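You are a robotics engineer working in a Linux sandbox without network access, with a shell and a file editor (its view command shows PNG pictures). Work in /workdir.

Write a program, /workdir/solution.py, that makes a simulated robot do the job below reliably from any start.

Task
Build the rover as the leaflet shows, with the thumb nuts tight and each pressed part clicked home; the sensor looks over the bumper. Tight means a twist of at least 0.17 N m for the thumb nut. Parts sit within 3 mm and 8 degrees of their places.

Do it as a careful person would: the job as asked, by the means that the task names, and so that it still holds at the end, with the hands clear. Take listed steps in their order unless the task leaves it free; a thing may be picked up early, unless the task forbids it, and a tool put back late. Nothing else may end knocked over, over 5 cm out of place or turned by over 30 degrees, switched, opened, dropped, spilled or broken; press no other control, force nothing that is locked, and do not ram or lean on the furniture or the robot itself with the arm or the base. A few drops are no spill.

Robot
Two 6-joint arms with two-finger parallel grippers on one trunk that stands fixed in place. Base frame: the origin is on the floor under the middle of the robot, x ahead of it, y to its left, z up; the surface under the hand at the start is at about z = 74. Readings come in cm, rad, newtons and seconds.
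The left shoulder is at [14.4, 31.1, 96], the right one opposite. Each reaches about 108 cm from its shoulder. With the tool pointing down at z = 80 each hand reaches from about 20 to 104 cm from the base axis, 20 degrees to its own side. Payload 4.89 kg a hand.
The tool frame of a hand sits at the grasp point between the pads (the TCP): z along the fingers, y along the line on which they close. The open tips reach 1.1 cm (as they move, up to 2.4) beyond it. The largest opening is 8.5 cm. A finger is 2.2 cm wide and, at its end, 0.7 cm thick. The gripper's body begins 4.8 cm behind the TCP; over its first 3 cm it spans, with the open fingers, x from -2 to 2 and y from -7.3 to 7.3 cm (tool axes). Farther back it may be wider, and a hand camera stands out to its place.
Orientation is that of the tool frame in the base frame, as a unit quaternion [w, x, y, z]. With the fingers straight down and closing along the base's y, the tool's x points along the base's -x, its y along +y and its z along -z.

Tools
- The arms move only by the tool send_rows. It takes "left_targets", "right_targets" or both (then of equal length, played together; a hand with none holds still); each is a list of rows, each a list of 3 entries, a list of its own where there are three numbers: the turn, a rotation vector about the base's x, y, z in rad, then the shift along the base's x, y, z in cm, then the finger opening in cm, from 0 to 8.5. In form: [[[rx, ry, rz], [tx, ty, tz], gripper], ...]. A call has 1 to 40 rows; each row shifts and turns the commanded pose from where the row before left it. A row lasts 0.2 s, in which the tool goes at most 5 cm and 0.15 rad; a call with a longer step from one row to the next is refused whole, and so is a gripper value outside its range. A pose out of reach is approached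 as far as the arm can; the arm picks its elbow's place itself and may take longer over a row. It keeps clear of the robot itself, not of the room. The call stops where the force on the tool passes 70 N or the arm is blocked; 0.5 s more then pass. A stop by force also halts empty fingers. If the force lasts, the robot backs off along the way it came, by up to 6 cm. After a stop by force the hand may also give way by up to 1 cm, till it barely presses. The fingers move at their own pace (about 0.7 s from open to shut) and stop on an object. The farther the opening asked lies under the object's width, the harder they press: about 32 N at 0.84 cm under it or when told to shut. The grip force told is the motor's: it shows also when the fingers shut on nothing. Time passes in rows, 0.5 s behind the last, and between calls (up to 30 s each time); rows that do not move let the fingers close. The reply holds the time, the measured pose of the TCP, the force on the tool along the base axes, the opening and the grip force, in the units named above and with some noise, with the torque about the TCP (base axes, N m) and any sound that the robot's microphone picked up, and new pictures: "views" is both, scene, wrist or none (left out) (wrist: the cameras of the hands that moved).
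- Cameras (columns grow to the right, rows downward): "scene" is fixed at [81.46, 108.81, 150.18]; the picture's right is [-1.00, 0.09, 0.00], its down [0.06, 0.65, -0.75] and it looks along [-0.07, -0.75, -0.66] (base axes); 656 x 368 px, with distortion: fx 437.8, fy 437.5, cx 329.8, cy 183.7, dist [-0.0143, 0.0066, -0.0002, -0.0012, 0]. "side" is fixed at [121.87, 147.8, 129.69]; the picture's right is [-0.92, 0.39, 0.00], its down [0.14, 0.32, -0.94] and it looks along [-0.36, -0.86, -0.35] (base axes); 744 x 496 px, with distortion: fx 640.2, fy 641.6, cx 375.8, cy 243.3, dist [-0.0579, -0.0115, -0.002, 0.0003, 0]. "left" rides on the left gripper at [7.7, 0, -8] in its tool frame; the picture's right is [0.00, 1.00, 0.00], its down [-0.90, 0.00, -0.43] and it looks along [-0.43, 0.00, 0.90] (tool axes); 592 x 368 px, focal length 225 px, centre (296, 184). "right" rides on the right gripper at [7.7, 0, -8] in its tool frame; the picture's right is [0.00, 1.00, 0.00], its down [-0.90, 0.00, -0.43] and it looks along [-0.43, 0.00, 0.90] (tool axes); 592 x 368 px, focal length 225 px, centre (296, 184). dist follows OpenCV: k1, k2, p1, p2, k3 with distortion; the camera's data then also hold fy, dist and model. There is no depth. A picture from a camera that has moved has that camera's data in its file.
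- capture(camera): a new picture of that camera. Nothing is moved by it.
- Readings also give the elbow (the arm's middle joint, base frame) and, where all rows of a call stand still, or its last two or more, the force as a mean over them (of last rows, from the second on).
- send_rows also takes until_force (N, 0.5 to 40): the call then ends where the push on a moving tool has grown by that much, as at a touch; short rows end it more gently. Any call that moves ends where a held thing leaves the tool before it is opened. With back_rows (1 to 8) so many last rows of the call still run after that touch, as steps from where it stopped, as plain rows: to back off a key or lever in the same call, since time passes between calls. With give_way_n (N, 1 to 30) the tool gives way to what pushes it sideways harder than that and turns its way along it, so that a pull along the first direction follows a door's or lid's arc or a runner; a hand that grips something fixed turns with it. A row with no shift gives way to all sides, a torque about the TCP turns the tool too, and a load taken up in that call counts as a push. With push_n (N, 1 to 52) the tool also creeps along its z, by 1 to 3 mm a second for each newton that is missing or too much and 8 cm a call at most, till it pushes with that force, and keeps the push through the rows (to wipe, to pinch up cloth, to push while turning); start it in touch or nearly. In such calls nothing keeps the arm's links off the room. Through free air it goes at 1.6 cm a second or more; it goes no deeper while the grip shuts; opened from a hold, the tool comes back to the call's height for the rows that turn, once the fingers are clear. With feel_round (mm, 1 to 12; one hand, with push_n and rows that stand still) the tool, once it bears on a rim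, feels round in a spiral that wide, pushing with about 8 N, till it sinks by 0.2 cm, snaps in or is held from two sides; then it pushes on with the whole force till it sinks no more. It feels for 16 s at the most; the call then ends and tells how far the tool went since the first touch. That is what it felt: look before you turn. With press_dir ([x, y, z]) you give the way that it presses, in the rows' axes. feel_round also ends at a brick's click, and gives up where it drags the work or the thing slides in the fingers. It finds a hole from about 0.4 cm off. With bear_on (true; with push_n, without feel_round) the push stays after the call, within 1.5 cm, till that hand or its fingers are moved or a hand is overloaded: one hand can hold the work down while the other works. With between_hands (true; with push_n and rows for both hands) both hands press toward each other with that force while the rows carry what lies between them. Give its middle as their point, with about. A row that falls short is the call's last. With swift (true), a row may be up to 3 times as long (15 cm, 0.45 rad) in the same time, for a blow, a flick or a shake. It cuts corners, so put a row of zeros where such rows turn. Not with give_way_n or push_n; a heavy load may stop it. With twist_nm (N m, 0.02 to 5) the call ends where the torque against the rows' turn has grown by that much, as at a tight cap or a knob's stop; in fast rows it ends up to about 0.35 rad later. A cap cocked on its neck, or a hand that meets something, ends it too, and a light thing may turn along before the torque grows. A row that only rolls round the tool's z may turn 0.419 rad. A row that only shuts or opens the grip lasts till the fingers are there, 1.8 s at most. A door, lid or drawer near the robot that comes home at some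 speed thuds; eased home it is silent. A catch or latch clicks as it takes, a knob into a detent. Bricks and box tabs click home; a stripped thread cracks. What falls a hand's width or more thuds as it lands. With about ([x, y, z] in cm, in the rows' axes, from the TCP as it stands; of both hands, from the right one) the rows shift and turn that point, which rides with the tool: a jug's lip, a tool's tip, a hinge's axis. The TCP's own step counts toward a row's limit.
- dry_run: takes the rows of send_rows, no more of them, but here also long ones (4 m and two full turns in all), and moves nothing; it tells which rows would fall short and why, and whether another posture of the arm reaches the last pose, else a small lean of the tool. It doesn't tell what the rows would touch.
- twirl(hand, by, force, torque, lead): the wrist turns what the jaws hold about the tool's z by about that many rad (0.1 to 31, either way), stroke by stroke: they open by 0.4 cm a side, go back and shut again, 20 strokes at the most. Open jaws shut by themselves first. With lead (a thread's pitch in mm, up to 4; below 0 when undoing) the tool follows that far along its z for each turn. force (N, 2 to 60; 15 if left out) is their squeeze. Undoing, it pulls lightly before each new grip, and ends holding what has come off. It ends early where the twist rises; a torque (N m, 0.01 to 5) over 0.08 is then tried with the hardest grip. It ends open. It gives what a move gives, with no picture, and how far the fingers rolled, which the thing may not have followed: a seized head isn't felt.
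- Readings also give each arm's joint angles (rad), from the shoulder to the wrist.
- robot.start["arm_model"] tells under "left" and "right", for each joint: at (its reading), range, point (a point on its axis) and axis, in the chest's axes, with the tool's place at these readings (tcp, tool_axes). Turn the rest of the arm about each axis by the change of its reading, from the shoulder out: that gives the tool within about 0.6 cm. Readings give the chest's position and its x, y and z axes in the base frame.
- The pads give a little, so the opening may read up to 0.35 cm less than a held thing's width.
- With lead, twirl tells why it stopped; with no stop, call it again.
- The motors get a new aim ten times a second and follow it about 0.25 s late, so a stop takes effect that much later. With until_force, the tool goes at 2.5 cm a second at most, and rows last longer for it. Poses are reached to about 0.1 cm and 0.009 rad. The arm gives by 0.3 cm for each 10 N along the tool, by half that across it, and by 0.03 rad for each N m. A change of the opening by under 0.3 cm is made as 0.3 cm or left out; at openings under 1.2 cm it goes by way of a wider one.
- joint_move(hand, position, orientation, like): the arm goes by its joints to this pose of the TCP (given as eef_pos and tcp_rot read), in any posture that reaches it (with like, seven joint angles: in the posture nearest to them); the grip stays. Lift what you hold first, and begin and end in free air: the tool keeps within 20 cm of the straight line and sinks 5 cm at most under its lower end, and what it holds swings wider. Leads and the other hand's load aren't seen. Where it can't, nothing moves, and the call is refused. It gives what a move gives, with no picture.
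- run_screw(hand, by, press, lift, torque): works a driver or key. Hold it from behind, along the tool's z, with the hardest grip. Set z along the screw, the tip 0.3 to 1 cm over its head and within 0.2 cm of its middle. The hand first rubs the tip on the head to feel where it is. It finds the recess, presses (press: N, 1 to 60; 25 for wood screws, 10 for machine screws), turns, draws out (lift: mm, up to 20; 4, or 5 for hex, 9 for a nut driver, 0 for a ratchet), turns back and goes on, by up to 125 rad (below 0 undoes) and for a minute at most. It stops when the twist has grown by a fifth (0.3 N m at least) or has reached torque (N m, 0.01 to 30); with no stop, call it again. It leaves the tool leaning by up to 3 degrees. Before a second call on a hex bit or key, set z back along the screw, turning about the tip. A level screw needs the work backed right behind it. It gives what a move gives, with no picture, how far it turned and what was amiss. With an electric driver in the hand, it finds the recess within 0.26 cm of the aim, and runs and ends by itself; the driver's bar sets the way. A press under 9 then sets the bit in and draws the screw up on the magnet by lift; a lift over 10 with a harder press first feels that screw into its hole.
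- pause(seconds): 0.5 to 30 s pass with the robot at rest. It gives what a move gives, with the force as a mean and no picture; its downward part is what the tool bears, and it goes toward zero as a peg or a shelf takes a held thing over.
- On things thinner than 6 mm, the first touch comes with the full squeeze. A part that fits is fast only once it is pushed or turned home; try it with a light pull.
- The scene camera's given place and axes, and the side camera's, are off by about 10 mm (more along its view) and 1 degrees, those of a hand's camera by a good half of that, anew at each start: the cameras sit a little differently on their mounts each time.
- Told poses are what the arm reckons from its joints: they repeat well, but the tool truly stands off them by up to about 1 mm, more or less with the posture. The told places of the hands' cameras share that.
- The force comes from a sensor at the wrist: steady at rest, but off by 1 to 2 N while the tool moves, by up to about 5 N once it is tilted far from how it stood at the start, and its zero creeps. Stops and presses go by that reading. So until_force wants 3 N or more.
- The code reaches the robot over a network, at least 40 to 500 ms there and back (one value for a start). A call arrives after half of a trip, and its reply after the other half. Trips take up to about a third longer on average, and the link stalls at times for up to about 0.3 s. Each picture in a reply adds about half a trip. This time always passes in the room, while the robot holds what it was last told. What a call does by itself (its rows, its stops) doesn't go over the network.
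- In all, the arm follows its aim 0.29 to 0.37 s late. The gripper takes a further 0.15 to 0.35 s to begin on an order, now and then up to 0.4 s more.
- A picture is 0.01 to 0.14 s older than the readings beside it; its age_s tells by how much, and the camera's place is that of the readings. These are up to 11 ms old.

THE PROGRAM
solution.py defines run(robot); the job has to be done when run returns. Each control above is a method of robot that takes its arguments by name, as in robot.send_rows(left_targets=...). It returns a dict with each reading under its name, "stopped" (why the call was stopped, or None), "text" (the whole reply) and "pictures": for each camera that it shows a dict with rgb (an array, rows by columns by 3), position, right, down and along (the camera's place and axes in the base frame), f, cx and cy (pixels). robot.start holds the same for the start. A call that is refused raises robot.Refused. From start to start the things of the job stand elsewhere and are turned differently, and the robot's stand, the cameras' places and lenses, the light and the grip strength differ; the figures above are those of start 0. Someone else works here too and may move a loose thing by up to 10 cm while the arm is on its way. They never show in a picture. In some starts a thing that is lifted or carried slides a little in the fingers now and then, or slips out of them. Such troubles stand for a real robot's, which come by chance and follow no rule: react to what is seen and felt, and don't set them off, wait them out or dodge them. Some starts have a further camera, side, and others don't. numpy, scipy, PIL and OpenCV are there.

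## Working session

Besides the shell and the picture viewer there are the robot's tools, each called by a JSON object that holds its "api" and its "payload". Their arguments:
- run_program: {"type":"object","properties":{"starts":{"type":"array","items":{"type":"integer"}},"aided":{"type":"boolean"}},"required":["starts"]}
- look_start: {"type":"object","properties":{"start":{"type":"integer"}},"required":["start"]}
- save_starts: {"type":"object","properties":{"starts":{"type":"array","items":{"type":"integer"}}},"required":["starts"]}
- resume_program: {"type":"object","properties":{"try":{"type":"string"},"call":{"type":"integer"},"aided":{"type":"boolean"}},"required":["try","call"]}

Start 0 reads:
t: 0.0
left_eef_pos: [42.79, 53.47, 105.33]
left_tcp_rot: [0.0, 0.0, 1.0, 0.0]
left_contact_force: [0.0, 0.0, 0.0]
left_wrist_torque: [0.0, 0.0, 0.0]
left_finger_gap: 8.51
left_grip_force: 0.1
left_joint angles: [-0.658, -0.297, 0.0, 2.049, 1.752, 1.571, -0.656]
left_elbow: [-3.4, 33.89, 136.6]
right_eef_pos: [47.04, 6.28, 105.84]
right_tcp_rot: [0.001, 0.0, 1.0, 0.0]
right_contact_force: [0.0, 0.0, 0.0]
right_wrist_torque: [0.0, 0.0, 0.0]
right_finger_gap: 8.51
right_grip_force: 0.0
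right_joint angles: [0.653, 0.316, 0.0, 1.417, 1.735, 1.571, 0.653]
right_elbow: [16.1, -33.4, 136.39]
chest position: [0.01, -0.01, 96.01]
chest axes: [[1.0, 0.0, 0.0], [0.0, 1.0, 0.0], [0.0, 0.0, 1.0]]
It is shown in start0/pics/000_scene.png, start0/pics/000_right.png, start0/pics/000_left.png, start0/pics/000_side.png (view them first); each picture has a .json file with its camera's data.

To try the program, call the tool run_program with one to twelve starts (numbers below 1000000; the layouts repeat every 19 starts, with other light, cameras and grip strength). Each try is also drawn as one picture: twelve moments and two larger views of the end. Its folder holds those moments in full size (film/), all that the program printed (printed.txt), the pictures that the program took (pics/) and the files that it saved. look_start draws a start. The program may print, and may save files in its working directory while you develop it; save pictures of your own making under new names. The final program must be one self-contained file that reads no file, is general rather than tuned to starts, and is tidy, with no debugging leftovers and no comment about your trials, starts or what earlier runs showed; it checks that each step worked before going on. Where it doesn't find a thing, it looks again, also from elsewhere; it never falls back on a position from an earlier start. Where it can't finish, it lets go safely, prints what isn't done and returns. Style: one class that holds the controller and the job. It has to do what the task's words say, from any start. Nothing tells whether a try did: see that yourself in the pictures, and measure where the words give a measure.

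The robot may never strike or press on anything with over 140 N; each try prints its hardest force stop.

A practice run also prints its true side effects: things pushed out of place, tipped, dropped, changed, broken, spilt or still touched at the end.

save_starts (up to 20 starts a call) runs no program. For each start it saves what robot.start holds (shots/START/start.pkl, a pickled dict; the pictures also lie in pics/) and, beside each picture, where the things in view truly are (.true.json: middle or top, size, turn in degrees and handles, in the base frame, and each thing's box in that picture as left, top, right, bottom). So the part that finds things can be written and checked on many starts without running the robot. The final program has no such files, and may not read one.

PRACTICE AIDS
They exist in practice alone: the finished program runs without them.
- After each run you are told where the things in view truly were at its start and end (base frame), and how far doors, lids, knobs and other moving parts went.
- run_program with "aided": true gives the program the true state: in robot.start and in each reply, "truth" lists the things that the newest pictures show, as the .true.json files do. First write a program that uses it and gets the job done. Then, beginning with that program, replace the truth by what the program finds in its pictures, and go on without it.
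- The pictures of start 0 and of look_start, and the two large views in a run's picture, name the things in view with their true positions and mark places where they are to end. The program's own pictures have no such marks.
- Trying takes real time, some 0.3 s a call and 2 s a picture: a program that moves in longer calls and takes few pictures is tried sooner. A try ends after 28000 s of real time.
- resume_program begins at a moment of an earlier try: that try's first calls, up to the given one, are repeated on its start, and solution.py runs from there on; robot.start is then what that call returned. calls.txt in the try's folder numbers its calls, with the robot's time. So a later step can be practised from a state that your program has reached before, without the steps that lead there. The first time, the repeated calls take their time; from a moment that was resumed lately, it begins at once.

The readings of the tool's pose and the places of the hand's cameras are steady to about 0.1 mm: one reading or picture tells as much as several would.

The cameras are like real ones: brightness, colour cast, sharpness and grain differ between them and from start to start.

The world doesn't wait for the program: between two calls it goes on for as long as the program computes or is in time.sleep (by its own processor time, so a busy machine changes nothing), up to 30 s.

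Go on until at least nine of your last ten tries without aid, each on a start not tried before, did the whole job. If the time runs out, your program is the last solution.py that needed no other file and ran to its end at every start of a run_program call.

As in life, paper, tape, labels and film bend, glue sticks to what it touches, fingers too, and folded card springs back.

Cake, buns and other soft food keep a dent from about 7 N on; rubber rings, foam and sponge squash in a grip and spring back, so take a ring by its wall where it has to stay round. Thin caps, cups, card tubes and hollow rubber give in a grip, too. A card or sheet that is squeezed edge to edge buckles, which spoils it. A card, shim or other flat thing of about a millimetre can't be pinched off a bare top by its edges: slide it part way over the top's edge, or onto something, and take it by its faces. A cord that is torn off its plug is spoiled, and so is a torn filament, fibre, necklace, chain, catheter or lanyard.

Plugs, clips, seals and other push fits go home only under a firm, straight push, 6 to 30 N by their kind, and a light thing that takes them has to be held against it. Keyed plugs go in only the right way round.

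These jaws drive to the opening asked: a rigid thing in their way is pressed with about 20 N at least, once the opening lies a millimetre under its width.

```bash
cd /workdir; ls -laR . | head -50; for f in start0/pics/*.json; do echo $f; cat $f; echo; done; nproc; free -g; python3 -V
```

```text
.:
total 16
drwxr-xr-x  4 agent agent 4096 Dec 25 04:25 .
drwxr-xr-x 22 root  root  4096 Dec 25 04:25 ..
drwxr-xr-x  2 agent agent 4096 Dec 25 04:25 pics
drwxr-xr-x  3 agent agent 4096 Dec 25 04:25 start0

./pics:
total 8
drwxr-xr-x 2 agent agent 4096 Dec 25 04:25 .
drwxr-xr-x 4 agent agent 4096 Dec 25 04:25 ..

./start0:
total 12
drwxr-xr-x 3 agent agent 4096 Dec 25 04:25 .
drwxr-xr-x 4 agent agent 4096 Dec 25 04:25 ..
drwxr-xr-x 2 agent agent 4096 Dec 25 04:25 pics

./start0/pics:
total 1572
drwxr-xr-x 2 agent agent   4096 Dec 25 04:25 .
drwxr-xr-x 3 agent agent   4096 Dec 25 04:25 ..
-rw-r--r-- 1 agent agent    194 Jan  1  1970 000_left.json
-rw-r--r-- 1 agent agent 325459 Jan  1  1970 000_left.png
-rw-r--r-- 1 agent agent    192 Jan  1  1970 000_right.json
-rw-r--r-- 1 agent agent 325294 Jan  1  1970 000_right.png
-rw-r--r-- 1 agent agent    277 Jan  1  1970 000_scene.json
-rw-r--r-- 1 agent agent 405154 Jan  1  1970 000_scene.png
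-rw-r--r-- 1 agent agent    275 Jan  1  1970 000_side.json
-rw-r--r-- 1 agent agent 523632 Jan  1  1970 000_side.png
start0/pics/000_left.json
{"position": [35.11, 53.52, 113.37], "right": [-0.0015, 1.0, -0.0003], "down": [0.9024, 0.0015, 0.4308], "along": [0.4308, 0.0004, -0.9024], "f": 225.4, "cx": 296.0, "cy": 184.0, "age_s": 0.038}
start0/pics/000_right.json
{"position": [39.24, 6.29, 113.75], "right": [-0.0011, 1.0, 0.0003], "down": [0.9017, 0.0009, 0.4324], "along": [0.4324, 0.0007, -0.9017], "f": 225.4, "cx": 296.0, "cy": 184.0, "age_s": 0.033}
start0/pics/000_scene.json
{"position": [81.46, 108.81, 150.18], "right": [-0.9957, 0.0921, 0.0], "down": [0.0606, 0.6547, -0.7535], "along": [-0.0694, -0.7503, -0.6575], "f": 437.8, "cx": 329.8, "cy": 183.7, "fy": 437.5, "dist": [-0.0143, 0.0066, -0.0002, -0.0012, 0], "model": "radial", "age_s": 0.056}
start0/pics/000_side.json
{"position": [121.87, 147.8, 129.69], "right": [-0.9215, 0.3885, 0.0], "down": [0.1355, 0.3215, -0.9372], "along": [-0.364, -0.8636, -0.3489], "f": 640.2, "cx": 375.8, "cy": 243.3, "fy": 641.6, "dist": [-0.0579, -0.0115, -0.002, 0.0003, 0], "model": "radial", "age_s": 0.089}
2
               total        used        free      shared  buff/cache   available
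Mem:               3           0           3           0           0           3
Swap:              0           0           0
Python 3.13.15
```

View /workdir/start0/pics/000_scene.png

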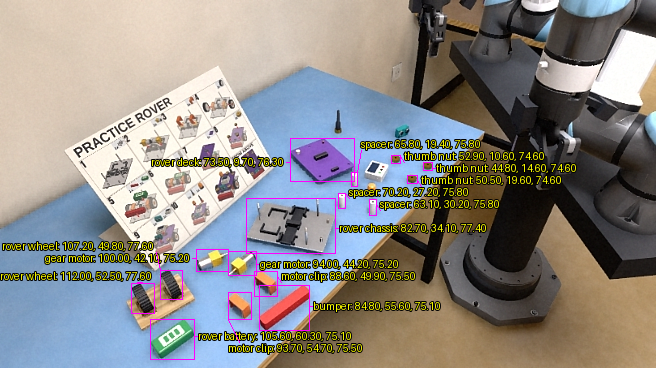

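View /workdir/start0/pics/000_right.png

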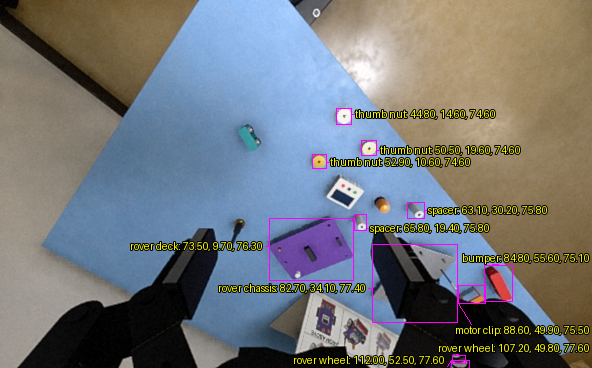

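View /workdir/start0/pics/000_left.png

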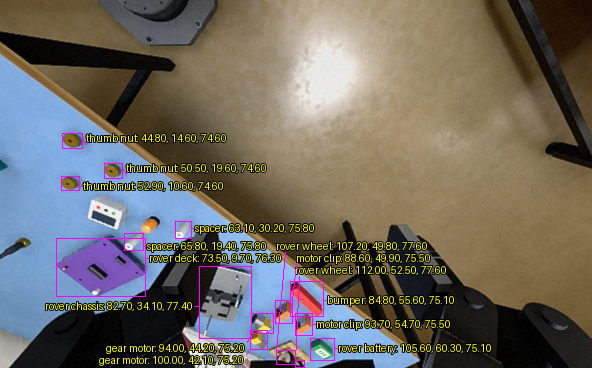

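View /workdir/start0/pics/000_side.png

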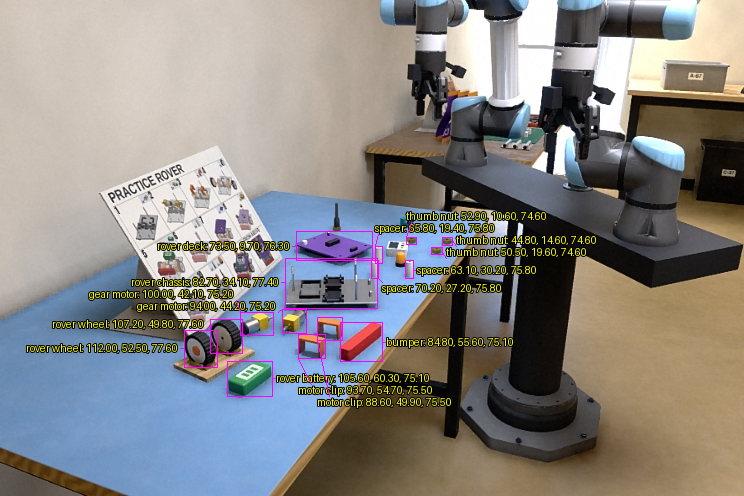

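{"api": "save_starts", "payload": {"starts": [0,1,2,3,4,5,6,7,8,9,10,11,12,13,14,15,16,17,18]}}

```text
shots/0: start.pkl, pics/000_scene.true.json, pics/000_right.true.json, pics/000_left.true.json, pics/000_side.true.json
shots/1: start.pkl, pics/000_scene.true.json, pics/000_right.true.json, pics/000_left.true.json, pics/000_side.true.json
shots/2: start.pkl, pics/000_scene.true.json, pics/000_right.true.json, pics/000_left.true.json, pics/000_side.true.json
shots/3: start.pkl, pics/000_scene.true.json, pics/000_right.true.json, pics/000_left.true.json, pics/000_side.true.json
shots/4: start.pkl, pics/000_scene.true.json, pics/000_right.true.json, pics/000_left.true.json, pics/000_side.true.json
shots/5: start.pkl, pics/000_scene.true.json, pics/000_right.true.json, pics/000_left.true.json, pics/000_side.true.json
shots/6: start.pkl, pics/000_scene.true.json, pics/000_right.true.json, pics/000_left.true.json, pics/000_side.true.json
shots/7: start.pkl, pics/000_scene.true.json, pics/000_right.true.json, pics/000_left.true.json, pics/000_side.true.json
shots/8: start.pkl, pics/000_scene.true.json, pics/000_right.true.json, pics/000_left.true.json, pics/000_side.true.json
shots/9: start.pkl, pics/000_scene.true.json, pics/000_right.true.json, pics/000_left.true.json, pics/000_side.true.json
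shots/10: start.pkl, pics/000_scene.true.json, pics/000_right.true.json, pics/000_left.true.json, pics/000_side.true.json
shots/11: start.pkl, pics/000_scene.true.json, pics/000_right.true.json, pics/000_left.true.json, pics/000_side.true.json
shots/12: start.pkl, pics/000_scene.true.json, pics/000_right.true.json, pics/000_left.true.json, pics/000_side.true.json
shots/13: start.pkl, pics/000_scene.true.json, pics/000_right.true.json, pics/000_left.true.json, pics/000_side.true.json
shots/14: start.pkl, pics/000_scene.true.json, pics/000_right.true.json, pics/000_left.true.json, pics/000_side.true.json
shots/15: start.pkl, pics/000_scene.true.json, pics/000_right.true.json, pics/000_left.true.json, pics/000_side.true.json
shots/16: start.pkl, pics/000_scene.true.json, pics/000_right.true.json, pics/000_left.true.json, pics/000_side.true.json
shots/17: start.pkl, pics/000_scene.true.json, pics/000_right.true.json, pics/000_left.true.json, pics/000_side.true.json
shots/18: start.pkl, pics/000_scene.true.json, pics/000_right.true.json, pics/000_left.true.json, pics/000_side.true.json
```

```bash
cd /workdir; ls -R shots | head -40; ls pics | head
```

```text
shots:
0
1
10
11
12
13
14
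15
16
17
18
2
3
4
5
6
7
8
9

shots/0:
pics
start.pkl

shots/0/pics:
000_left.json
000_left.png
000_left.true.json
000_right.json
000_right.png
000_right.true.json
000_scene.json
000_scene.png
000_scene.true.json
000_side.json
000_side.png
000_side.true.json

shots/1:
```

```bash
cd /workdir; cat shots/0/pics/000_scene.true.json; echo; python3 -c "
import pickle
d=pickle.load(open('shots/0/start.pkl','rb'))
for k,v in d.items():
    if k=='pictures':
        for c,p in v.items(): print(c,{a:(b if a!='rgb' else b.shape) for a,b in p.items()})
    else: print(k,v)
"; pip list 2>/dev/null; which gcc g++ cc clang
```

```text
{"time_s": 0.0, "things": [{"name": "rover chassis", "centre": [82.7, 34.1, 77.4], "size": [11.9, 18.1, 6.9], "yaw": -110.0, "tilt": 0, "foot_top_z": [74.0, 80.9], "box": [246, 198, 335, 253]}, {"name": "gear motor", "centre": [94.0, 44.2, 75.2], "size": [2.4, 2.4, 6.8], "yaw": 45.0, "tilt": 90, "foot_top_z": [74.0, 76.4], "box": [228, 251, 256, 275]}, {"name": "gear motor", "centre": [100.0, 42.1, 75.2], "size": [2.4, 2.4, 6.8], "yaw": 25.0, "tilt": 90, "foot_top_z": [74.0, 76.4], "box": [196, 249, 228, 271]}, {"name": "rover battery", "centre": [105.6, 60.3, 75.1], "size": [7.0, 3.4, 2.2], "yaw": -142.0, "tilt": 0, "foot_top_z": [74.0, 76.2], "box": [150, 319, 194, 359]}, {"name": "spacer", "centre": [70.2, 27.2, 75.8], "size": [1.6, 1.6, 3.6], "yaw": -119.0, "tilt": 0, "foot_top_z": [74.0, 77.6], "box": [338, 193, 345, 208]}, {"name": "spacer", "centre": [63.1, 30.2, 75.8], "size": [1.6, 1.6, 3.6], "yaw": -102.0, "tilt": 0, "foot_top_z": [74.0, 77.6], "box": [369, 199, 376, 215]}, {"name": "spacer", "centre": [65.8, 19.4, 75.8], "size": [1.6, 1.6, 3.6], "yaw": -105.0, "tilt": 0, "foot_top_z": [74.0, 77.6], "box": [351, 172, 357, 186]}, {"name": "rover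 deck", "centre": [73.5, 9.7, 76.3], "size": [11.4, 15.6, 1.5], "yaw": -152.0, "tilt": 0, "foot_top_z": [75.6, 77.1], "box": [290, 138, 354, 181]}, {"name": "motor clip", "centre": [93.7, 54.7, 75.5], "size": [1.8, 4.2, 3.1], "yaw": -135.0, "tilt": 0, "foot_top_z": [74.0, 77.0], "box": [228, 292, 251, 319]}, {"name": "rover wheel", "centre": [112.0, 52.5, 77.6], "size": [5.6, 5.6, 1.8], "yaw": -57.0, "tilt": 90, "foot_top_z": [74.6, 80.6], "box": [131, 283, 154, 313]}, {"name": "motor clip", "centre": [88.6, 49.9, 75.5], "size": [1.8, 4.2, 3.1], "yaw": -134.0, "tilt": 0, "foot_top_z": [74.0, 77.0], "box": [254, 271, 277, 296]}, {"name": "rover wheel", "centre": [107.2, 49.8, 77.6], "size": [5.6, 5.6, 1.8], "yaw": -57.0, "tilt": 90, "foot_top_z": [74.6, 80.6], "box": [160, 270, 182, 299]}, {"name": "bumper", "centre": [84.8, 55.6, 75.1], "size": [11.0, 2.2, 2.2], "yaw": -143.0, "tilt": 0, "foot_top_z": [74.0, 76.2], "box": [259, 285, 309, 330]}, {"name": "thumb nut", "centre": [50.5, 19.6, 74.6], "size": [2.5, 2.5, 1.2], "yaw": -167.0, "tilt": 0, "foot_top_z": [74.0, 75.2], "box": [407, 175, 417, 183]}, {"name": "thumb nut", "centre": [52.9, 10.6, 74.6], "size": [2.5, 2.5, 1.2], "yaw": -155.0, "tilt": 0, "foot_top_z": [74.0, 75.2], "box": [391, 155, 400, 163]}, {"name": "thumb nut", "centre": [44.8, 14.6, 74.6], "size": [2.5, 2.5, 1.2], "yaw": -106.0, "tilt": 0, "foot_top_z": [74.0, 75.2], "box": [423, 162, 432, 170]}]}
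stopped None
text t: 0.0
left_eef_pos: [42.79, 53.47, 105.33]
left_tcp_rot: [0.0, 0.0, 1.0, 0.0]
left_contact_force: [0.0, 0.0, 0.0]
left_wrist_torque: [0.0, 0.0, 0.0]
left_finger_gap: 8.51
left_grip_force: 0.1
left_joint angles: [-0.658, -0.297, 0.0, 2.049, 1.752, 1.571, -0.656]
left_elbow: [-3.4, 33.89, 136.6]
right_eef_pos: [47.04, 6.28, 105.84]
right_tcp_rot: [0.001, 0.0, 1.0, 0.0]
right_contact_force: [0.0, 0.0, 0.0]
right_wrist_torque: [0.0, 0.0, 0.0]
right_finger_gap: 8.51
right_grip_force: 0.0
right_joint angles: [0.653, 0.316, 0.0, 1.417, 1.735, 1.571, 0.653]
right_elbow: [16.1, -33.4, 136.39]
chest position: [0.01, -0.01, 96.01]
chest axes: [[1.0, 0.0, 0.0], [0.0, 1.0, 0.0], [0.0, 0.0, 1.0]]
t 0.0
left_eef_pos [42.79, 53.47, 105.33]
left_tcp_rot [0.0, 0.0, 1.0, 0.0]
left_contact_force [0.0, 0.0, 0.0]
left_wrist_torque [0.0, 0.0, 0.0]
left_finger_gap 8.51
left_grip_force 0.1
left_joint angles [-0.658, -0.297, 0.0, 2.049, 1.752, 1.571, -0.656]
left_elbow [-3.4, 33.89, 136.6]
right_eef_pos [47.04, 6.28, 105.84]
right_tcp_rot [0.001, 0.0, 1.0, 0.0]
right_contact_force [0.0, 0.0, 0.0]
right_wrist_torque [0.0, 0.0, 0.0]
right_finger_gap 8.51
right_grip_force 0.0
right_joint angles [0.653, 0.316, 0.0, 1.417, 1.735, 1.571, 0.653]
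right_elbow [16.1, -33.4, 136.39]
chest position [0.01, -0.01, 96.01]
chest axes [[1.0, 0.0, 0.0], [0.0, 1.0, 0.0], [0.0, 0.0, 1.0]]
scene {'position': array([ 81.46, 108.81, 150.18]), 'right': array([-0.9957,  0.0921,  0.    ]), 'down': array([ 0.0606,  0.6547, -0.7535]), 'along': array([-0.0694, -0.7503, -0.6575]), 'f': 437.8, 'cx': 329.8, 'cy': 183.7, 'fy': 437.5, 'dist': array([-0.0143,  0.0066, -0.0002, -0.0012,  0.    ]), 'model': 'radial', 'age_s': 0.056, 'rgb': (368, 656, 3)}
right {'position': array([ 39.24,   6.29, 113.75]), 'right': array([-1.1e-03,  1.0e+00,  3.0e-04]), 'down': array([9.017e-01, 9.000e-04, 4.324e-01]), 'along': array([ 4.324e-01,  7.000e-04, -9.017e-01]), 'f': 225.4, 'cx': 296.0, 'cy': 184.0, 'age_s': 0.033, 'rgb': (368, 592, 3)}
left {'position': array([ 35.11,  53.52, 113.37]), 'right': array([-1.5e-03,  1.0e+00, -3.0e-04]), 'down': array([0.9024, 0.0015, 0.4308]), 'along': array([ 4.308e-01,  4.000e-04, -9.024e-01]), 'f': 225.4, 'cx': 296.0, 'cy': 184.0, 'age_s': 0.038, 'rgb': (368, 592, 3)}
side {'position': array([121.87, 147.8 , 129.69]), 'right': array([-0.9215,  0.3885,  0.    ]), 'down': array([ 0.1355,  0.3215, -0.9372]), 'along': array([-0.364 , -0.8636, -0.3489]), 'f': 640.2, 'cx': 375.8, 'cy': 243.3, 'fy': 641.6, 'dist': array([-0.0579, -0.0115, -0.002 ,  0.0003,  0.    ]), 'model': 'radial', 'age_s': 0.089, 'rgb': (496, 744, 3)}
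arm_model {'left': {'at': [-0.65781, -0.29636, 0.0, 2.04937, 1.75266, 1.57062, -0.65712], 'range': [[-2.96706, 2.96706], [-1.65806, 1.95477], [0.0, 0.0], [0.03491, 2.86234], [-1.15192, 4.76475], [-2.96706, 2.96706], [-3.05433, 3.05433]], 'point': [[6.0, 42.0, 0.0], [14.44, 31.08, 0.0], [14.44, 31.08, 0.0], [-3.4, 33.86, 40.65], [27.11, 57.43, 33.54], [34.88, 47.38, 33.54], [42.79, 53.49, 23.54]], 'axis': [[0.0, 0.0, -1.0], [-0.6114, 0.7913, 0.0], [0.0, 0.0, 0.0], [-0.6114, 0.7913, 0.0], [0.6114, -0.7913, 0.0], [0.7913, 0.6114, -0.0003], [0.0001, 0.0003, 1.0]], 'slides': [False, False, False, False, False, False, False], 'tcp': [42.79, 53.48, 9.34], 'tool_axes': [[-1.0, -0.0007, 0.0001], [-0.0007, 1.0, -0.0003], [-0.0001, -0.0003, -1.0]]}, 'right': {'at': [0.65345, 0.31643, 0.0, 1.41738, 1.73468, 1.57149, 0.6531], 'range': [[-2.96706, 2.96706], [-1.65806, 1.95477], [0.0, 0.0], [0.03491, 2.86234], [-1.15192, 4.76475], [-2.96706, 2.96706], [-3.05433, 3.05433]], 'point': [[6.0, -42.0, 0.0], [-2.39, -31.04, 0.0], [-2.39, -31.04, 0.0], [16.07, -33.41, 40.39], [46.79, -9.89, 34.03], [39.07, 0.19, 34.03], [47.02, 6.27, 24.04]], 'axis': [[0.0, 0.0, 1.0], [-0.6079, 0.794, 0.0], [0.0, 0.0, 0.0], [-0.6079, 0.794, 0.0], [0.6079, -0.794, 0.0], [-0.794, -0.6079, -0.0009], [0.0012, 0.0, -1.0]], 'slides': [False, False, False, False, False, False, False], 'tcp': [47.04, 6.27, 9.84], 'tool_axes': [[-1.0, -0.0004, -0.0012], [-0.0004, 1.0, 0.0], [0.0012, 0.0, -1.0]]}}which: no gcc in (/usr/local/sbin:/usr/local/bin:/usr/sbin:/usr/bin:/sbin:/bin)
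which: no g++ in (/usr/local/sbin:/usr/local/bin:/usr/sbin:/usr/bin:/sbin:/bin)
which: no cc in (/usr/local/sbin:/usr/local/bin:/usr/sbin:/usr/bin:/sbin:/bin)
which: no clang in (/usr/local/sbin:/usr/local/bin:/usr/sbin:/usr/bin:/sbin:/bin)
```

```bash
cd /workdir; python3 -c "
import numpy, scipy, cv2, PIL
print(numpy.__version__, scipy.__version__, cv2.__version__, PIL.__version__)
import pkgutil
print(sorted(m.name for m in pkgutil.iter_modules() if 'site-packages' in str(m.module_finder)))
"
mkdir -p v; python3 -c "
import pickle, numpy as np, cv2
for cam in ['scene','right','left','side']:
  ims=[]
  for s in range(19):
    d=pickle.load(open(f'shots/{s}/start.pkl','rb'))
    if cam in d['pictures']:
        im=d['pictures'][cam]['rgb'].copy()
        im=cv2.resize(im,(656,368) if cam!='side' else (656,437))
        cv2.putText(im,str(s),(10,30),0,1,(255,0,0),2)
        ims.append(im)
  print(cam,len(ims),[pickle.load(open(f'shots/{s}/start.pkl','rb'))['pictures'][cam]['rgb'].shape for s in range(19)])
  for k in range(0,len(ims),9):
    a=ims[k:k+9]
    while len(a)<9: a.append(np.zeros_like(a[0]))
    cv2.imwrite(f'v/{cam}{k//9}.png',np.vstack([np.hstack(a[i*3:i*3+3]) for i in range(3)])[:,:,::-1])
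"
```

```text
2.3.5 1.16.1 4.12.0 12.3.0
['OpenGL', 'PIL', 'absl', 'etils', 'fsspec', 'glfw', 'importlib_resources', 'mujoco', 'numpy', 'scipy', 'typing_extensions', 'zipp']
scene 19 [(368, 656, 3), (368, 656, 3), (368, 656, 3), (368, 656, 3), (368, 656, 3), (368, 656, 3), (368, 656, 3), (368, 656, 3), (368, 656, 3), (368, 656, 3), (368, 656, 3), (368, 656, 3), (368, 656, 3), (368, 656, 3), (368, 656, 3), (368, 656, 3), (368, 656, 3), (368, 656, 3), (368, 656, 3)]
right 19 [(368, 592, 3), (368, 592, 3), (368, 592, 3), (368, 592, 3), (368, 592, 3), (368, 592, 3), (368, 592, 3), (368, 592, 3), (368, 592, 3), (368, 592, 3), (368, 592, 3), (368, 592, 3), (368, 592, 3), (368, 592, 3), (368, 592, 3), (368, 592, 3), (368, 592, 3), (368, 592, 3), (368, 592, 3)]
left 19 [(368, 592, 3), (368, 592, 3), (368, 592, 3), (368, 592, 3), (368, 592, 3), (368, 592, 3), (368, 592, 3), (368, 592, 3), (368, 592, 3), (368, 592, 3), (368, 592, 3), (368, 592, 3), (368, 592, 3), (368, 592, 3), (368, 592, 3), (368, 592, 3), (368, 592, 3), (368, 592, 3), (368, 592, 3)]
side 19 [(496, 744, 3), (496, 744, 3), (496, 744, 3), (496, 744, 3), (496, 744, 3), (496, 744, 3), (496, 744, 3), (496, 744, 3), (496, 744, 3), (496, 744, 3), (496, 744, 3), (496, 744, 3), (496, 744, 3), (496, 744, 3), (496, 744, 3), (496, 744, 3), (496, 744, 3), (496, 744, 3), (496, 744, 3)]
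```

View /workdir/v/scene0.png

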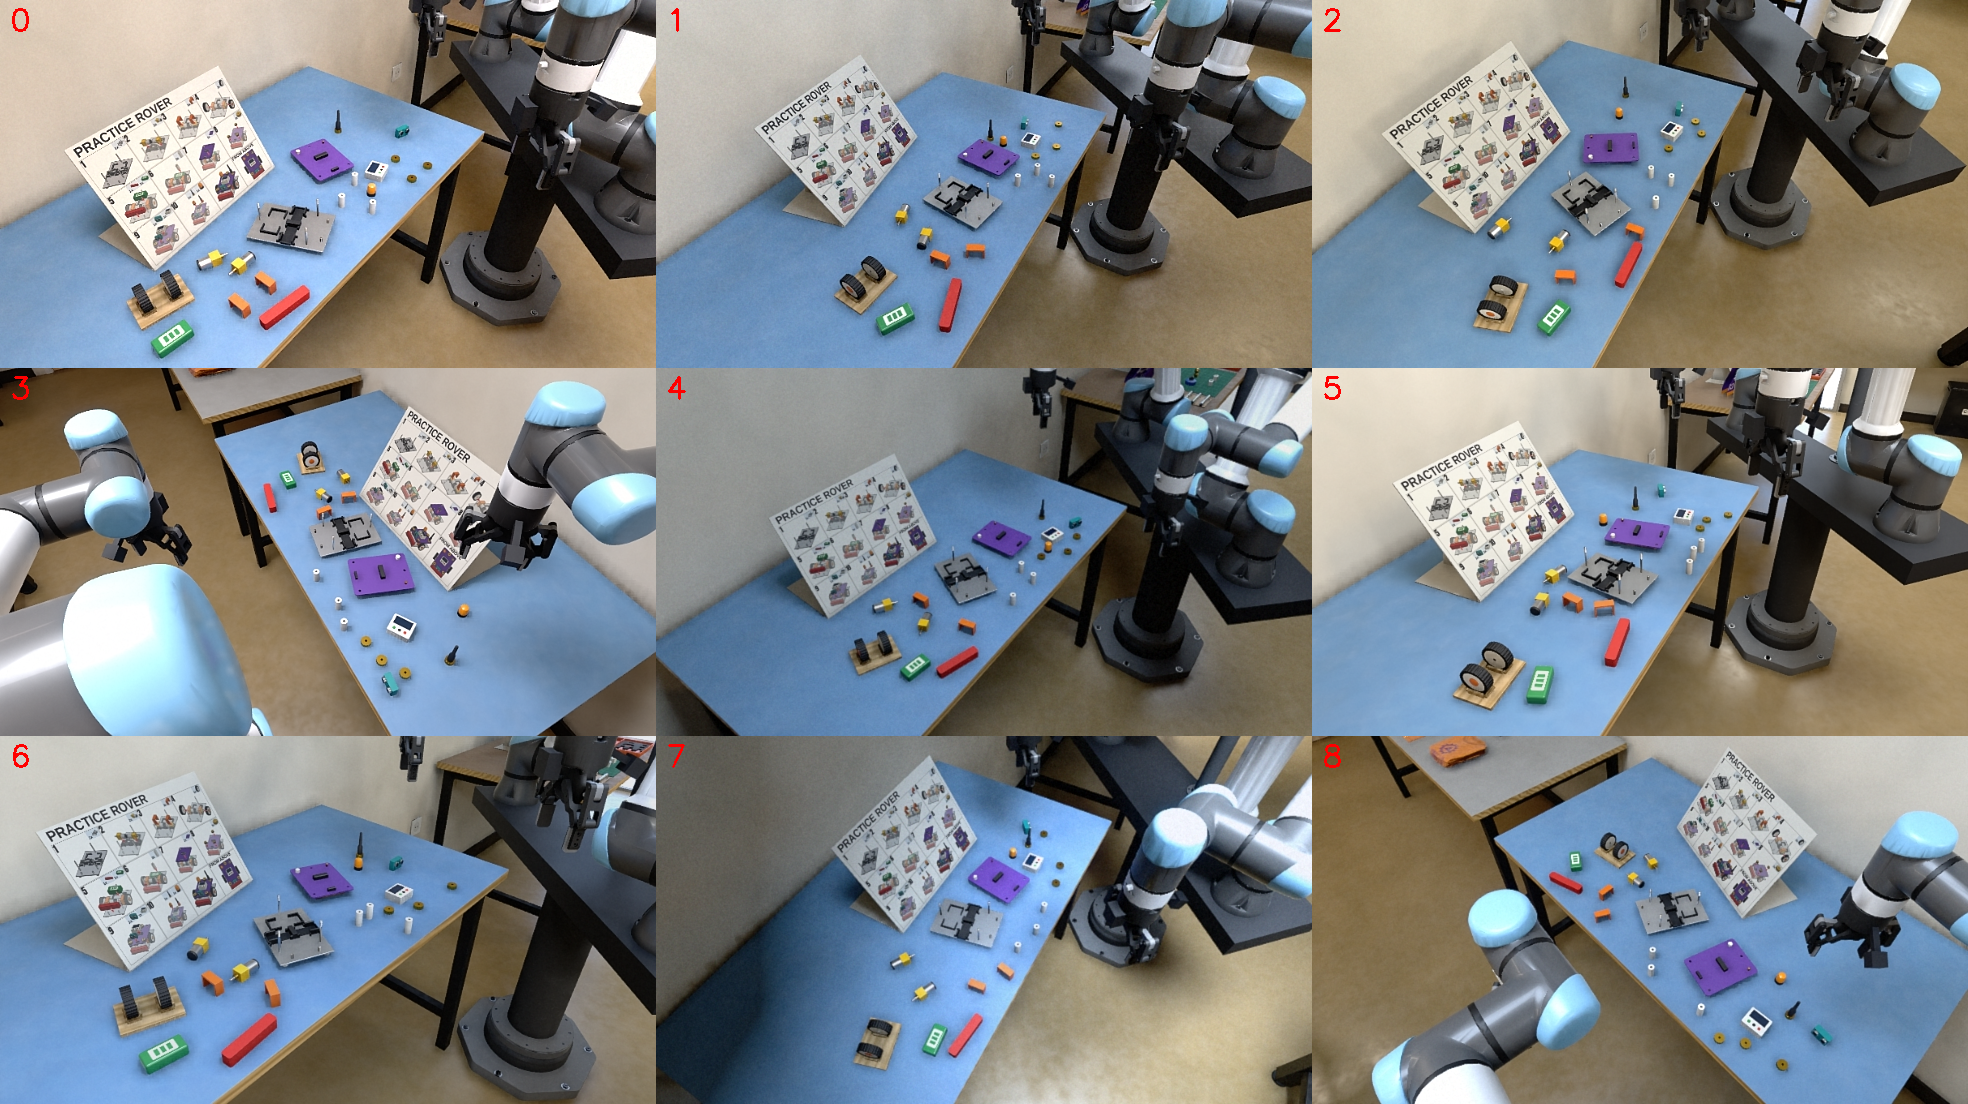

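View /workdir/v/scene1.png

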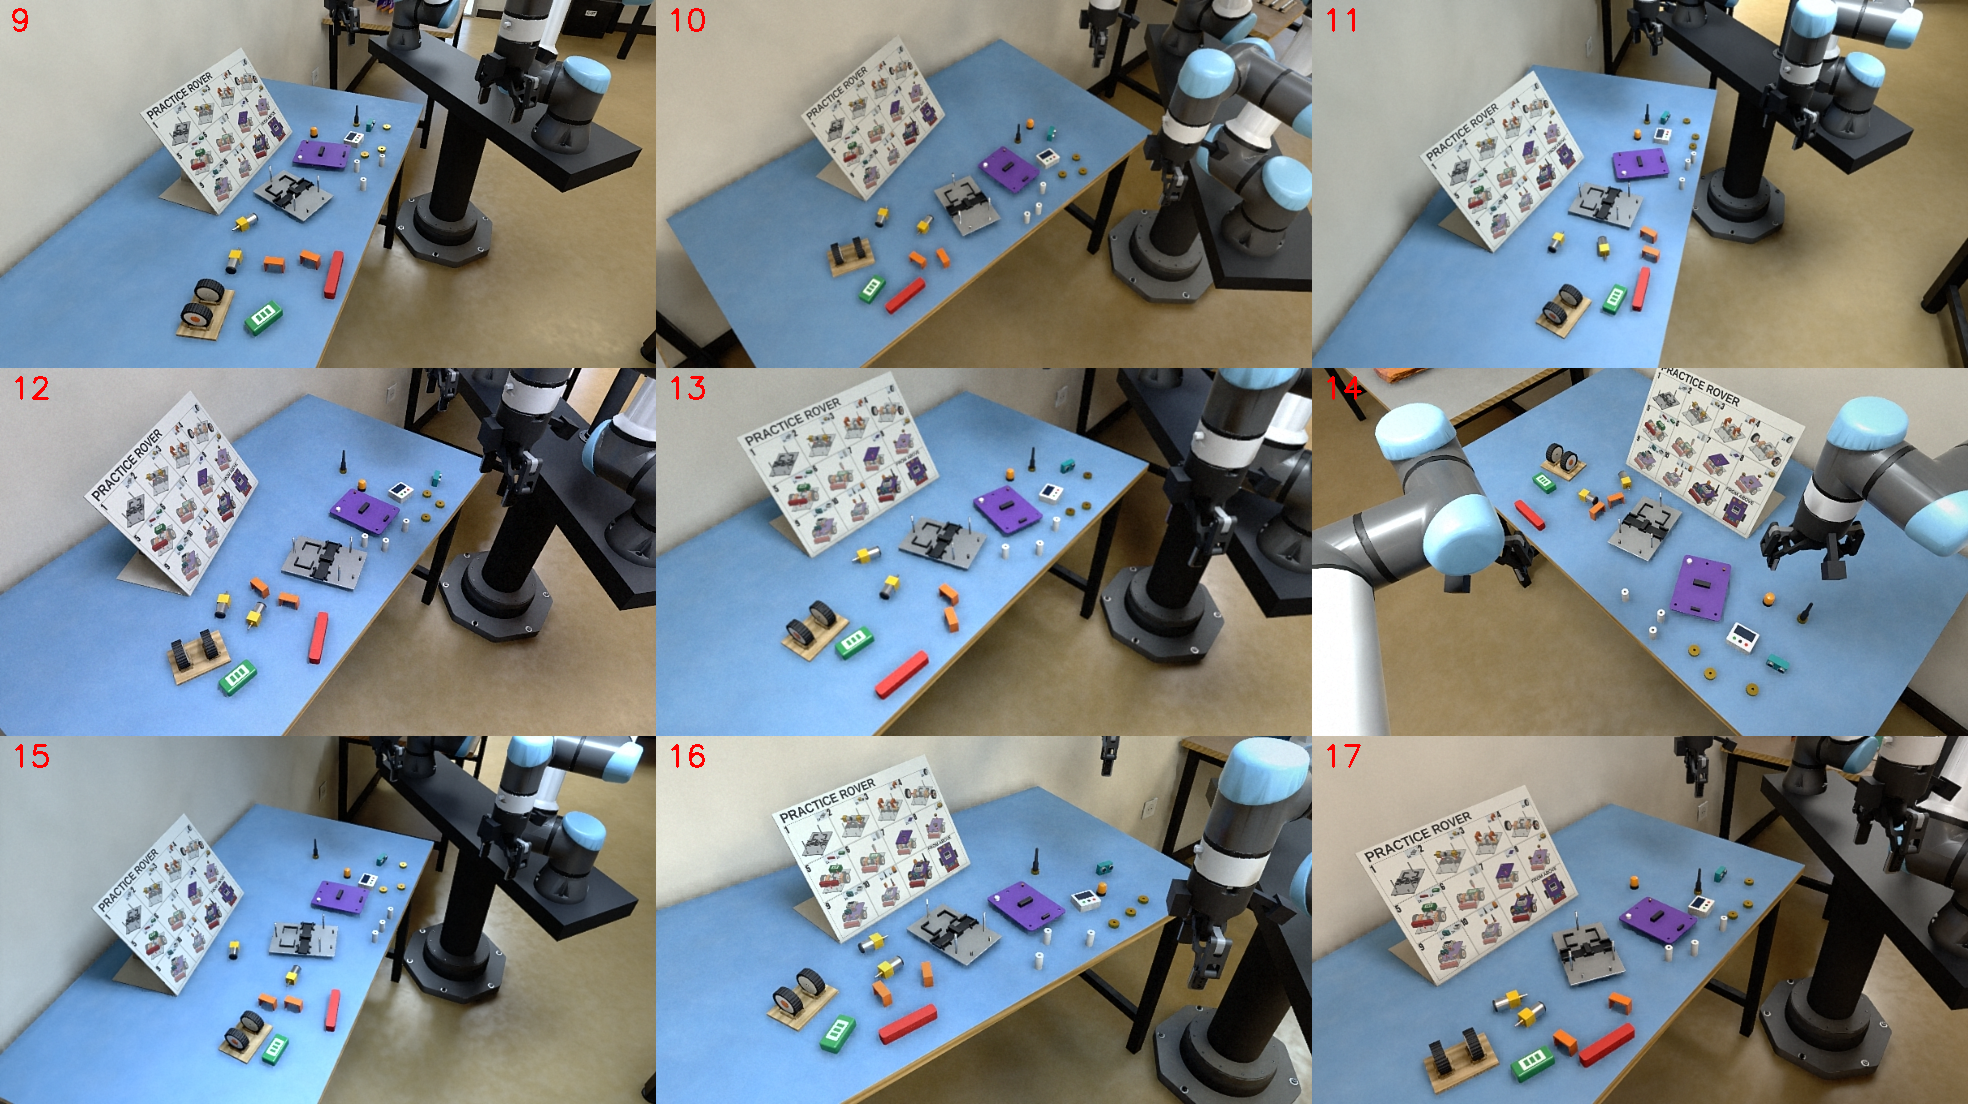

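```bash
cd /workdir; python3 -c "
import json,glob,pickle
for s in range(19):
    T={}
    for f in glob.glob(f'shots/{s}/pics/*.true.json'):
        for t in json.load(open(f))['things']:
            T[(t['name'],tuple(t['centre']))]=t
    d=pickle.load(open(f'shots/{s}/start.pkl','rb'))
    print(s,d['left_eef_pos'],d['right_eef_pos'],d['chest position'], len(T))
    print('   ','; '.join(f\"{k[0].split()[-1]} {k[1][0]:.0f},{k[1][1]:.0f},{k[1][2]} y{t['yaw']:.0f}\" for k,t in sorted(T.items())))
    if s==0: keys=set()
    for t in T.values(): keys|={(t['name'],tuple(t['size']),tuple(t.keys()))}
for k in sorted(keys): print(k)
"
```

```text
0 [42.79, 53.47, 105.33] [47.04, 6.28, 105.84] [0.01, -0.01, 96.01] 16
    bumper 85,56,75.1 y-143; motor 94,44,75.2 y45; motor 100,42,75.2 y25; clip 89,50,75.5 y-134; clip 94,55,75.5 y-135; battery 106,60,75.1 y-142; chassis 83,34,77.4 y-110; deck 74,10,76.3 y-152; wheel 107,50,77.6 y-57; wheel 112,52,77.6 y-57; spacer 63,30,75.8 y-102; spacer 66,19,75.8 y-105; spacer 70,27,75.8 y-119; nut 45,15,74.6 y-106; nut 50,20,74.6 y-167; nut 53,11,74.6 y-155
1 [50.51, 53.37, 100.51] [56.02, 2.34, 106.16] [-0.0, 0.01, 96.0] 16
    bumper 93,60,75.1 y-116; motor 95,40,75.2 y62; motor 100,32,75.2 y65; clip 84,48,75.5 y-109; clip 93,48,75.5 y-131; battery 104,60,75.1 y-164; chassis 84,31,77.4 y-142; deck 72,14,76.3 y-142; wheel 107,48,77.6 y-49; wheel 112,52,77.6 y-49; spacer 58,30,75.8 y-137; spacer 60,25,75.8 y-165; spacer 67,28,75.8 y-97; nut 43,2,74.6 y-153; nut 49,14,74.6 y-144; nut 57,17,74.6 y-144
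2 [41.8, 49.39, 109.4] [47.24, 4.26, 99.14] [0.0, 0.01, 96.0] 16
    bumper 81,52,75.1 y-131; motor 95,42,75.2 y41; motor 108,32,75.2 y35; clip 77,44,75.5 y-132; clip 95,51,75.5 y-111; battery 100,59,75.1 y-142; chassis 85,32,77.4 y-155; deck 74,14,76.3 y-105; wheel 108,50,77.6 y-28; wheel 111,55,77.6 y-28; spacer 63,32,75.8 y-118; spacer 67,27,75.8 y-134; spacer 69,38,75.8 y-135; nut 46,11,74.6 y-147; nut 47,16,74.6 y-131; nut 59,19,74.6 y-146
3 [45.26, 60.45, 99.36] [56.02, -0.14, 106.78] [-0.0, -0.01, 95.99] 16
    bumper 90,59,75.1 y-148; motor 95,44,75.2 y63; motor 105,39,75.2 y45; clip 88,40,75.5 y-136; clip 96,35,75.5 y-154; battery 99,56,75.1 y-139; chassis 82,32,77.4 y-145; deck 70,20,76.3 y-155; wheel 108,51,77.6 y-62; wheel 113,54,77.6 y-62; spacer 53,25,75.8 y-131; spacer 58,28,75.8 y-113; spacer 65,35,75.8 y-103; nut 46,9,74.6 y-127; nut 47,14,74.6 y-129; nut 51,19,74.6 y-149
4 [39.2, 48.03, 99.45] [56.06, -1.55, 108.72] [0.0, -0.0, 96.01] 16
    bumper 88,57,75.1 y-151; motor 95,44,75.2 y68; motor 105,36,75.2 y16; clip 84,47,75.5 y-123; clip 96,36,75.5 y-133; battery 98,57,75.1 y-143; chassis 83,28,77.4 y-162; deck 69,12,76.3 y-135; wheel 105,51,77.6 y-69; wheel 111,52,77.6 y-69; spacer 64,32,75.8 y-128; spacer 66,27,75.8 y-142; spacer 71,39,75.8 y-144; nut 45,14,74.6 y-124; nut 50,21,74.6 y-137; nut 59,22,74.6 y-130
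5 [57.78, 51.8, 105.4] [56.02, 0.14, 103.0] [-0.0, 0.01, 96.0] 16
    bumper 86,53,75.1 y-121; motor 95,28,75.2 y35; motor 99,36,75.2 y58; clip 87,43,75.5 y-99; clip 93,39,75.5 y-142; battery 102,59,75.1 y-111; chassis 82,33,77.4 y-139; deck 71,17,76.3 y-124; wheel 109,52,77.6 y-38; wheel 113,56,77.6 y-38; spacer 57,28,75.8 y-103; spacer 60,30,75.8 y-151; spacer 64,35,75.8 y-122; nut 42,14,74.6 y-133; nut 49,15,74.6 y-140; nut 53,18,74.6 y-131
6 [41.83, 49.34, 107.39] [55.75, 5.42, 103.43] [-0.0, 0.01, 95.99] 16
    bumper 89,60,75.1 y-130; motor 92,43,75.2 y48; motor 102,34,75.2 y71; clip 86,49,75.5 y-161; clip 98,46,75.5 y-135; battery 103,62,75.1 y-144; chassis 83,31,77.4 y-158; deck 76,7,76.3 y-158; wheel 105,51,77.6 y-64; wheel 111,53,77.6 y-64; spacer 57,29,75.8 y-121; spacer 65,22,75.8 y-126; spacer 68,25,75.8 y-165; nut 42,9,74.6 y-105; nut 53,19,74.6 y-129; nut 60,21,74.6 y-131
7 [55.67, 55.95, 100.84] [55.98, -1.57, 99.51] [0.02, -0.0, 95.98] 16
    bumper 89,58,75.1 y-141; motor 97,45,75.2 y24; motor 100,34,75.2 y16; clip 75,45,75.5 y-147; clip 83,47,75.5 y-128; battery 96,57,75.1 y-128; chassis 81,27,77.4 y-123; deck 68,15,76.3 y-143; wheel 108,52,77.6 y-28; wheel 111,56,77.6 y-28; spacer 58,28,75.8 y-133; spacer 63,35,75.8 y-148; spacer 70,39,75.8 y-129; nut 48,-1,74.6 y-101; nut 48,14,74.6 y-130; nut 51,20,74.6 y-107
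8 [42.18, 55.63, 99.59] [55.96, 2.9, 102.53] [-0.01, -0.01, 96.0] 16
    bumper 95,64,75.1 y-118; motor 97,43,75.2 y48; motor 104,38,75.2 y32; clip 82,51,75.5 y-159; clip 91,51,75.5 y-133; battery 104,62,75.1 y-168; chassis 86,32,77.4 y-161; deck 68,20,76.3 y-151; wheel 107,48,77.6 y-39; wheel 110,52,77.6 y-39; spacer 55,25,75.8 y-132; spacer 65,37,75.8 y-152; spacer 71,37,75.8 y-140; nut 43,7,74.6 y-146; nut 48,15,74.6 y-134; nut 49,21,74.6 y-130
9 [44.2, 50.72, 103.38] [56.01, 0.78, 104.35] [-0.02, 0.01, 96.0] 16
    bumper 84,55,75.1 y-126; motor 98,32,75.2 y19; motor 102,42,75.2 y59; clip 87,50,75.5 y-138; clip 95,48,75.5 y-122; battery 101,59,75.1 y-160; chassis 83,27,77.4 y-153; deck 69,14,76.3 y-126; wheel 109,51,77.6 y-32; wheel 112,55,77.6 y-32; spacer 55,25,75.8 y-125; spacer 63,24,75.8 y-118; spacer 65,32,75.8 y-155; nut 43,8,74.6 y-154; nut 51,18,74.6 y-157; nut 57,19,74.6 y-145
10 [39.04, 51.29, 109.2] [47.26, 3.96, 106.84] [-0.01, -0.0, 96.0] 16
    bumper 94,61,75.1 y-133; motor 92,40,75.2 y64; motor 104,37,75.2 y81; clip 86,50,75.5 y-147; clip 92,51,75.5 y-122; battery 102,60,75.1 y-117; chassis 81,32,77.4 y-148; deck 69,19,76.3 y-132; wheel 108,49,77.6 y-65; wheel 113,51,77.6 y-65; spacer 59,26,75.8 y-127; spacer 61,33,75.8 y-129; spacer 64,37,75.8 y-148; nut 47,18,74.6 y-153; nut 48,12,74.6 y-132; nut 53,19,74.6 y-129
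11 [55.03, 57.11, 106.76] [55.99, 1.77, 102.39] [-0.01, -0.01, 96.0] 16
    bumper 92,58,75.1 y-134; motor 94,42,75.2 y70; motor 103,34,75.2 y38; clip 82,45,75.5 y-156; clip 84,50,75.5 y-146; battery 99,57,75.1 y-146; chassis 86,29,77.4 y-141; deck 69,20,76.3 y-112; wheel 108,52,77.6 y-62; wheel 112,54,77.6 y-62; spacer 54,26,75.8 y-141; spacer 57,28,75.8 y-116; spacer 63,34,75.8 y-151; nut 44,9,74.6 y-131; nut 46,18,74.6 y-133; nut 50,21,74.6 y-130
12 [51.96, 45.8, 106.84] [47.25, 4.07, 99.95] [0.02, -0.01, 96.01] 16
    bumper 84,52,75.1 y-108; motor 97,45,75.2 y62; motor 104,40,75.2 y77; clip 89,42,75.5 y-115; clip 96,38,75.5 y-142; battery 101,58,75.1 y-144; chassis 80,32,77.4 y-118; deck 67,16,76.3 y-133; wheel 106,52,77.6 y-71; wheel 112,53,77.6 y-71; spacer 58,24,75.8 y-173; spacer 64,29,75.8 y-125; spacer 69,27,75.8 y-136; nut 45,16,74.6 y-144; nut 48,11,74.6 y-136; nut 51,21,74.6 y-142
13 [45.51, 60.38, 104.25] [55.98, -2.77, 105.85] [-0.0, 0.0, 96.01] 16
    bumper 91,62,75.1 y-140; motor 95,40,75.2 y65; motor 101,31,75.2 y25; clip 82,51,75.5 y-165; clip 82,45,75.5 y-139; battery 101,55,75.1 y-142; chassis 83,28,77.4 y-117; deck 66,18,76.3 y-151; wheel 107,49,77.6 y-37; wheel 111,53,77.6 y-37; spacer 55,25,75.8 y-134; spacer 61,33,75.8 y-114; spacer 69,33,75.8 y-112; nut 42,4,74.6 y-154; nut 46,17,74.6 y-140; nut 50,19,74.6 y-122
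14 [53.27, 54.75, 104.7] [55.87, 4.26, 102.76] [0.0, 0.01, 96.0] 16
    bumper 90,61,75.1 y-137; motor 97,46,75.2 y57; motor 102,36,75.2 y19; clip 91,43,75.5 y-130; clip 95,38,75.5 y-157; battery 102,58,75.1 y-137; chassis 86,30,77.4 y-120; deck 68,17,76.3 y-107; wheel 108,52,77.6 y-35; wheel 112,56,77.6 y-35; spacer 56,29,75.8 y-144; spacer 60,27,75.8 y-156; spacer 65,35,75.8 y-122; nut 44,9,74.6 y-132; nut 47,17,74.6 y-142; nut 52,20,74.6 y-157
15 [43.57, 51.52, 106.33] [47.23, 4.23, 108.19] [-0.01, 0.01, 96.01] 16
    bumper 85,53,75.1 y-121; motor 90,40,75.2 y47; motor 102,24,75.2 y69; clip 93,48,75.5 y-134; clip 99,45,75.5 y-137; battery 101,58,75.1 y-138; chassis 83,28,77.4 y-118; deck 66,16,76.3 y-131; wheel 104,51,77.6 y-51; wheel 109,54,77.6 y-51; spacer 56,28,75.8 y-117; spacer 60,32,75.8 y-151; spacer 64,35,75.8 y-138; nut 40,8,74.6 y-167; nut 46,18,74.6 y-119; nut 52,17,74.6 y-136
16 [44.97, 56.1, 99.41] [56.04, -0.11, 104.22] [-0.0, 0.01, 96.0] 16
    bumper 88,56,75.1 y-136; motor 97,43,75.2 y57; motor 102,36,75.2 y48; clip 88,43,75.5 y-158; clip 95,50,75.5 y-132; battery 100,60,75.1 y-99; chassis 86,30,77.4 y-121; deck 71,18,76.3 y-131; wheel 109,51,77.6 y-19; wheel 111,56,77.6 y-19; spacer 56,27,75.8 y-159; spacer 65,28,75.8 y-126; spacer 66,36,75.8 y-148; nut 43,10,74.6 y-142; nut 46,15,74.6 y-118; nut 50,20,74.6 y-150
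17 [39.9, 49.03, 107.96] [55.91, -3.82, 98.46] [0.0, 0.01, 95.98] 16
    bumper 84,54,75.1 y-150; motor 99,45,75.2 y41; motor 102,41,75.2 y20; clip 81,45,75.5 y-125; clip 92,53,75.5 y-136; battery 98,56,75.1 y-152; chassis 87,28,77.4 y-168; deck 69,20,76.3 y-137; wheel 108,52,77.6 y-66; wheel 113,54,77.6 y-66; spacer 54,24,75.8 y-135; spacer 63,32,75.8 y-105; spacer 69,32,75.8 y-139; nut 42,6,74.6 y-154; nut 45,16,74.6 y-137; nut 50,20,74.6 y-152
18 [45.87, 51.23, 104.48] [55.92, -3.72, 99.01] [0.0, 0.02, 95.97] 16
    bumper 94,61,75.1 y-144; motor 95,42,75.2 y45; motor 102,40,75.2 y62; clip 87,40,75.5 y-150; clip 93,33,75.5 y-160; battery 99,59,75.1 y-132; chassis 82,26,77.4 y-123; deck 69,18,76.3 y-135; wheel 104,51,77.6 y-44; wheel 108,54,77.6 y-44; spacer 52,24,75.8 y-147; spacer 61,30,75.8 y-99; spacer 63,35,75.8 y-109; nut 44,14,74.6 y-157; nut 51,20,74.6 y-141; nut 59,15,74.6 y-158
('bumper', (11.0, 2.2, 2.2), ('name', 'centre', 'size', 'yaw', 'tilt', 'foot_top_z', 'box'))
('gear motor', (2.4, 2.4, 6.8), ('name', 'centre', 'size', 'yaw', 'tilt', 'foot_top_z'))
('gear motor', (2.4, 2.4, 6.8), ('name', 'centre', 'size', 'yaw', 'tilt', 'foot_top_z', 'box'))
('motor clip', (1.8, 4.2, 3.1), ('name', 'centre', 'size', 'yaw', 'tilt', 'foot_top_z'))
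('motor clip', (1.8, 4.2, 3.1), ('name', 'centre', 'size', 'yaw', 'tilt', 'foot_top_z', 'box'))
('rover battery', (7.0, 3.4, 2.2), ('name', 'centre', 'size', 'yaw', 'tilt', 'foot_top_z'))
('rover battery', (7.0, 3.4, 2.2), ('name', 'centre', 'size', 'yaw', 'tilt', 'foot_top_z', 'box'))
('rover chassis', (11.9, 18.1, 6.9), ('name', 'centre', 'size', 'yaw', 'tilt', 'foot_top_z', 'box'))
('rover deck', (11.4, 15.6, 1.5), ('name', 'centre', 'size', 'yaw', 'tilt', 'foot_top_z', 'box'))
('rover wheel', (5.6, 5.6, 1.8), ('name', 'centre', 'size', 'yaw', 'tilt', 'foot_top_z'))
('rover wheel', (5.6, 5.6, 1.8), ('name', 'centre', 'size', 'yaw', 'tilt', 'foot_top_z', 'box'))
('spacer', (1.6, 1.6, 3.6), ('name', 'centre', 'size', 'yaw', 'tilt', 'foot_top_z'))
('spacer', (1.6, 1.6, 3.6), ('name', 'centre', 'size', 'yaw', 'tilt', 'foot_top_z', 'box'))
('thumb nut', (2.5, 2.5, 1.2), ('name', 'centre', 'size', 'yaw', 'tilt', 'foot_top_z'))
('thumb nut', (2.5, 2.5, 1.2), ('name', 'centre', 'size', 'yaw', 'tilt', 'foot_top_z', 'box'))
```

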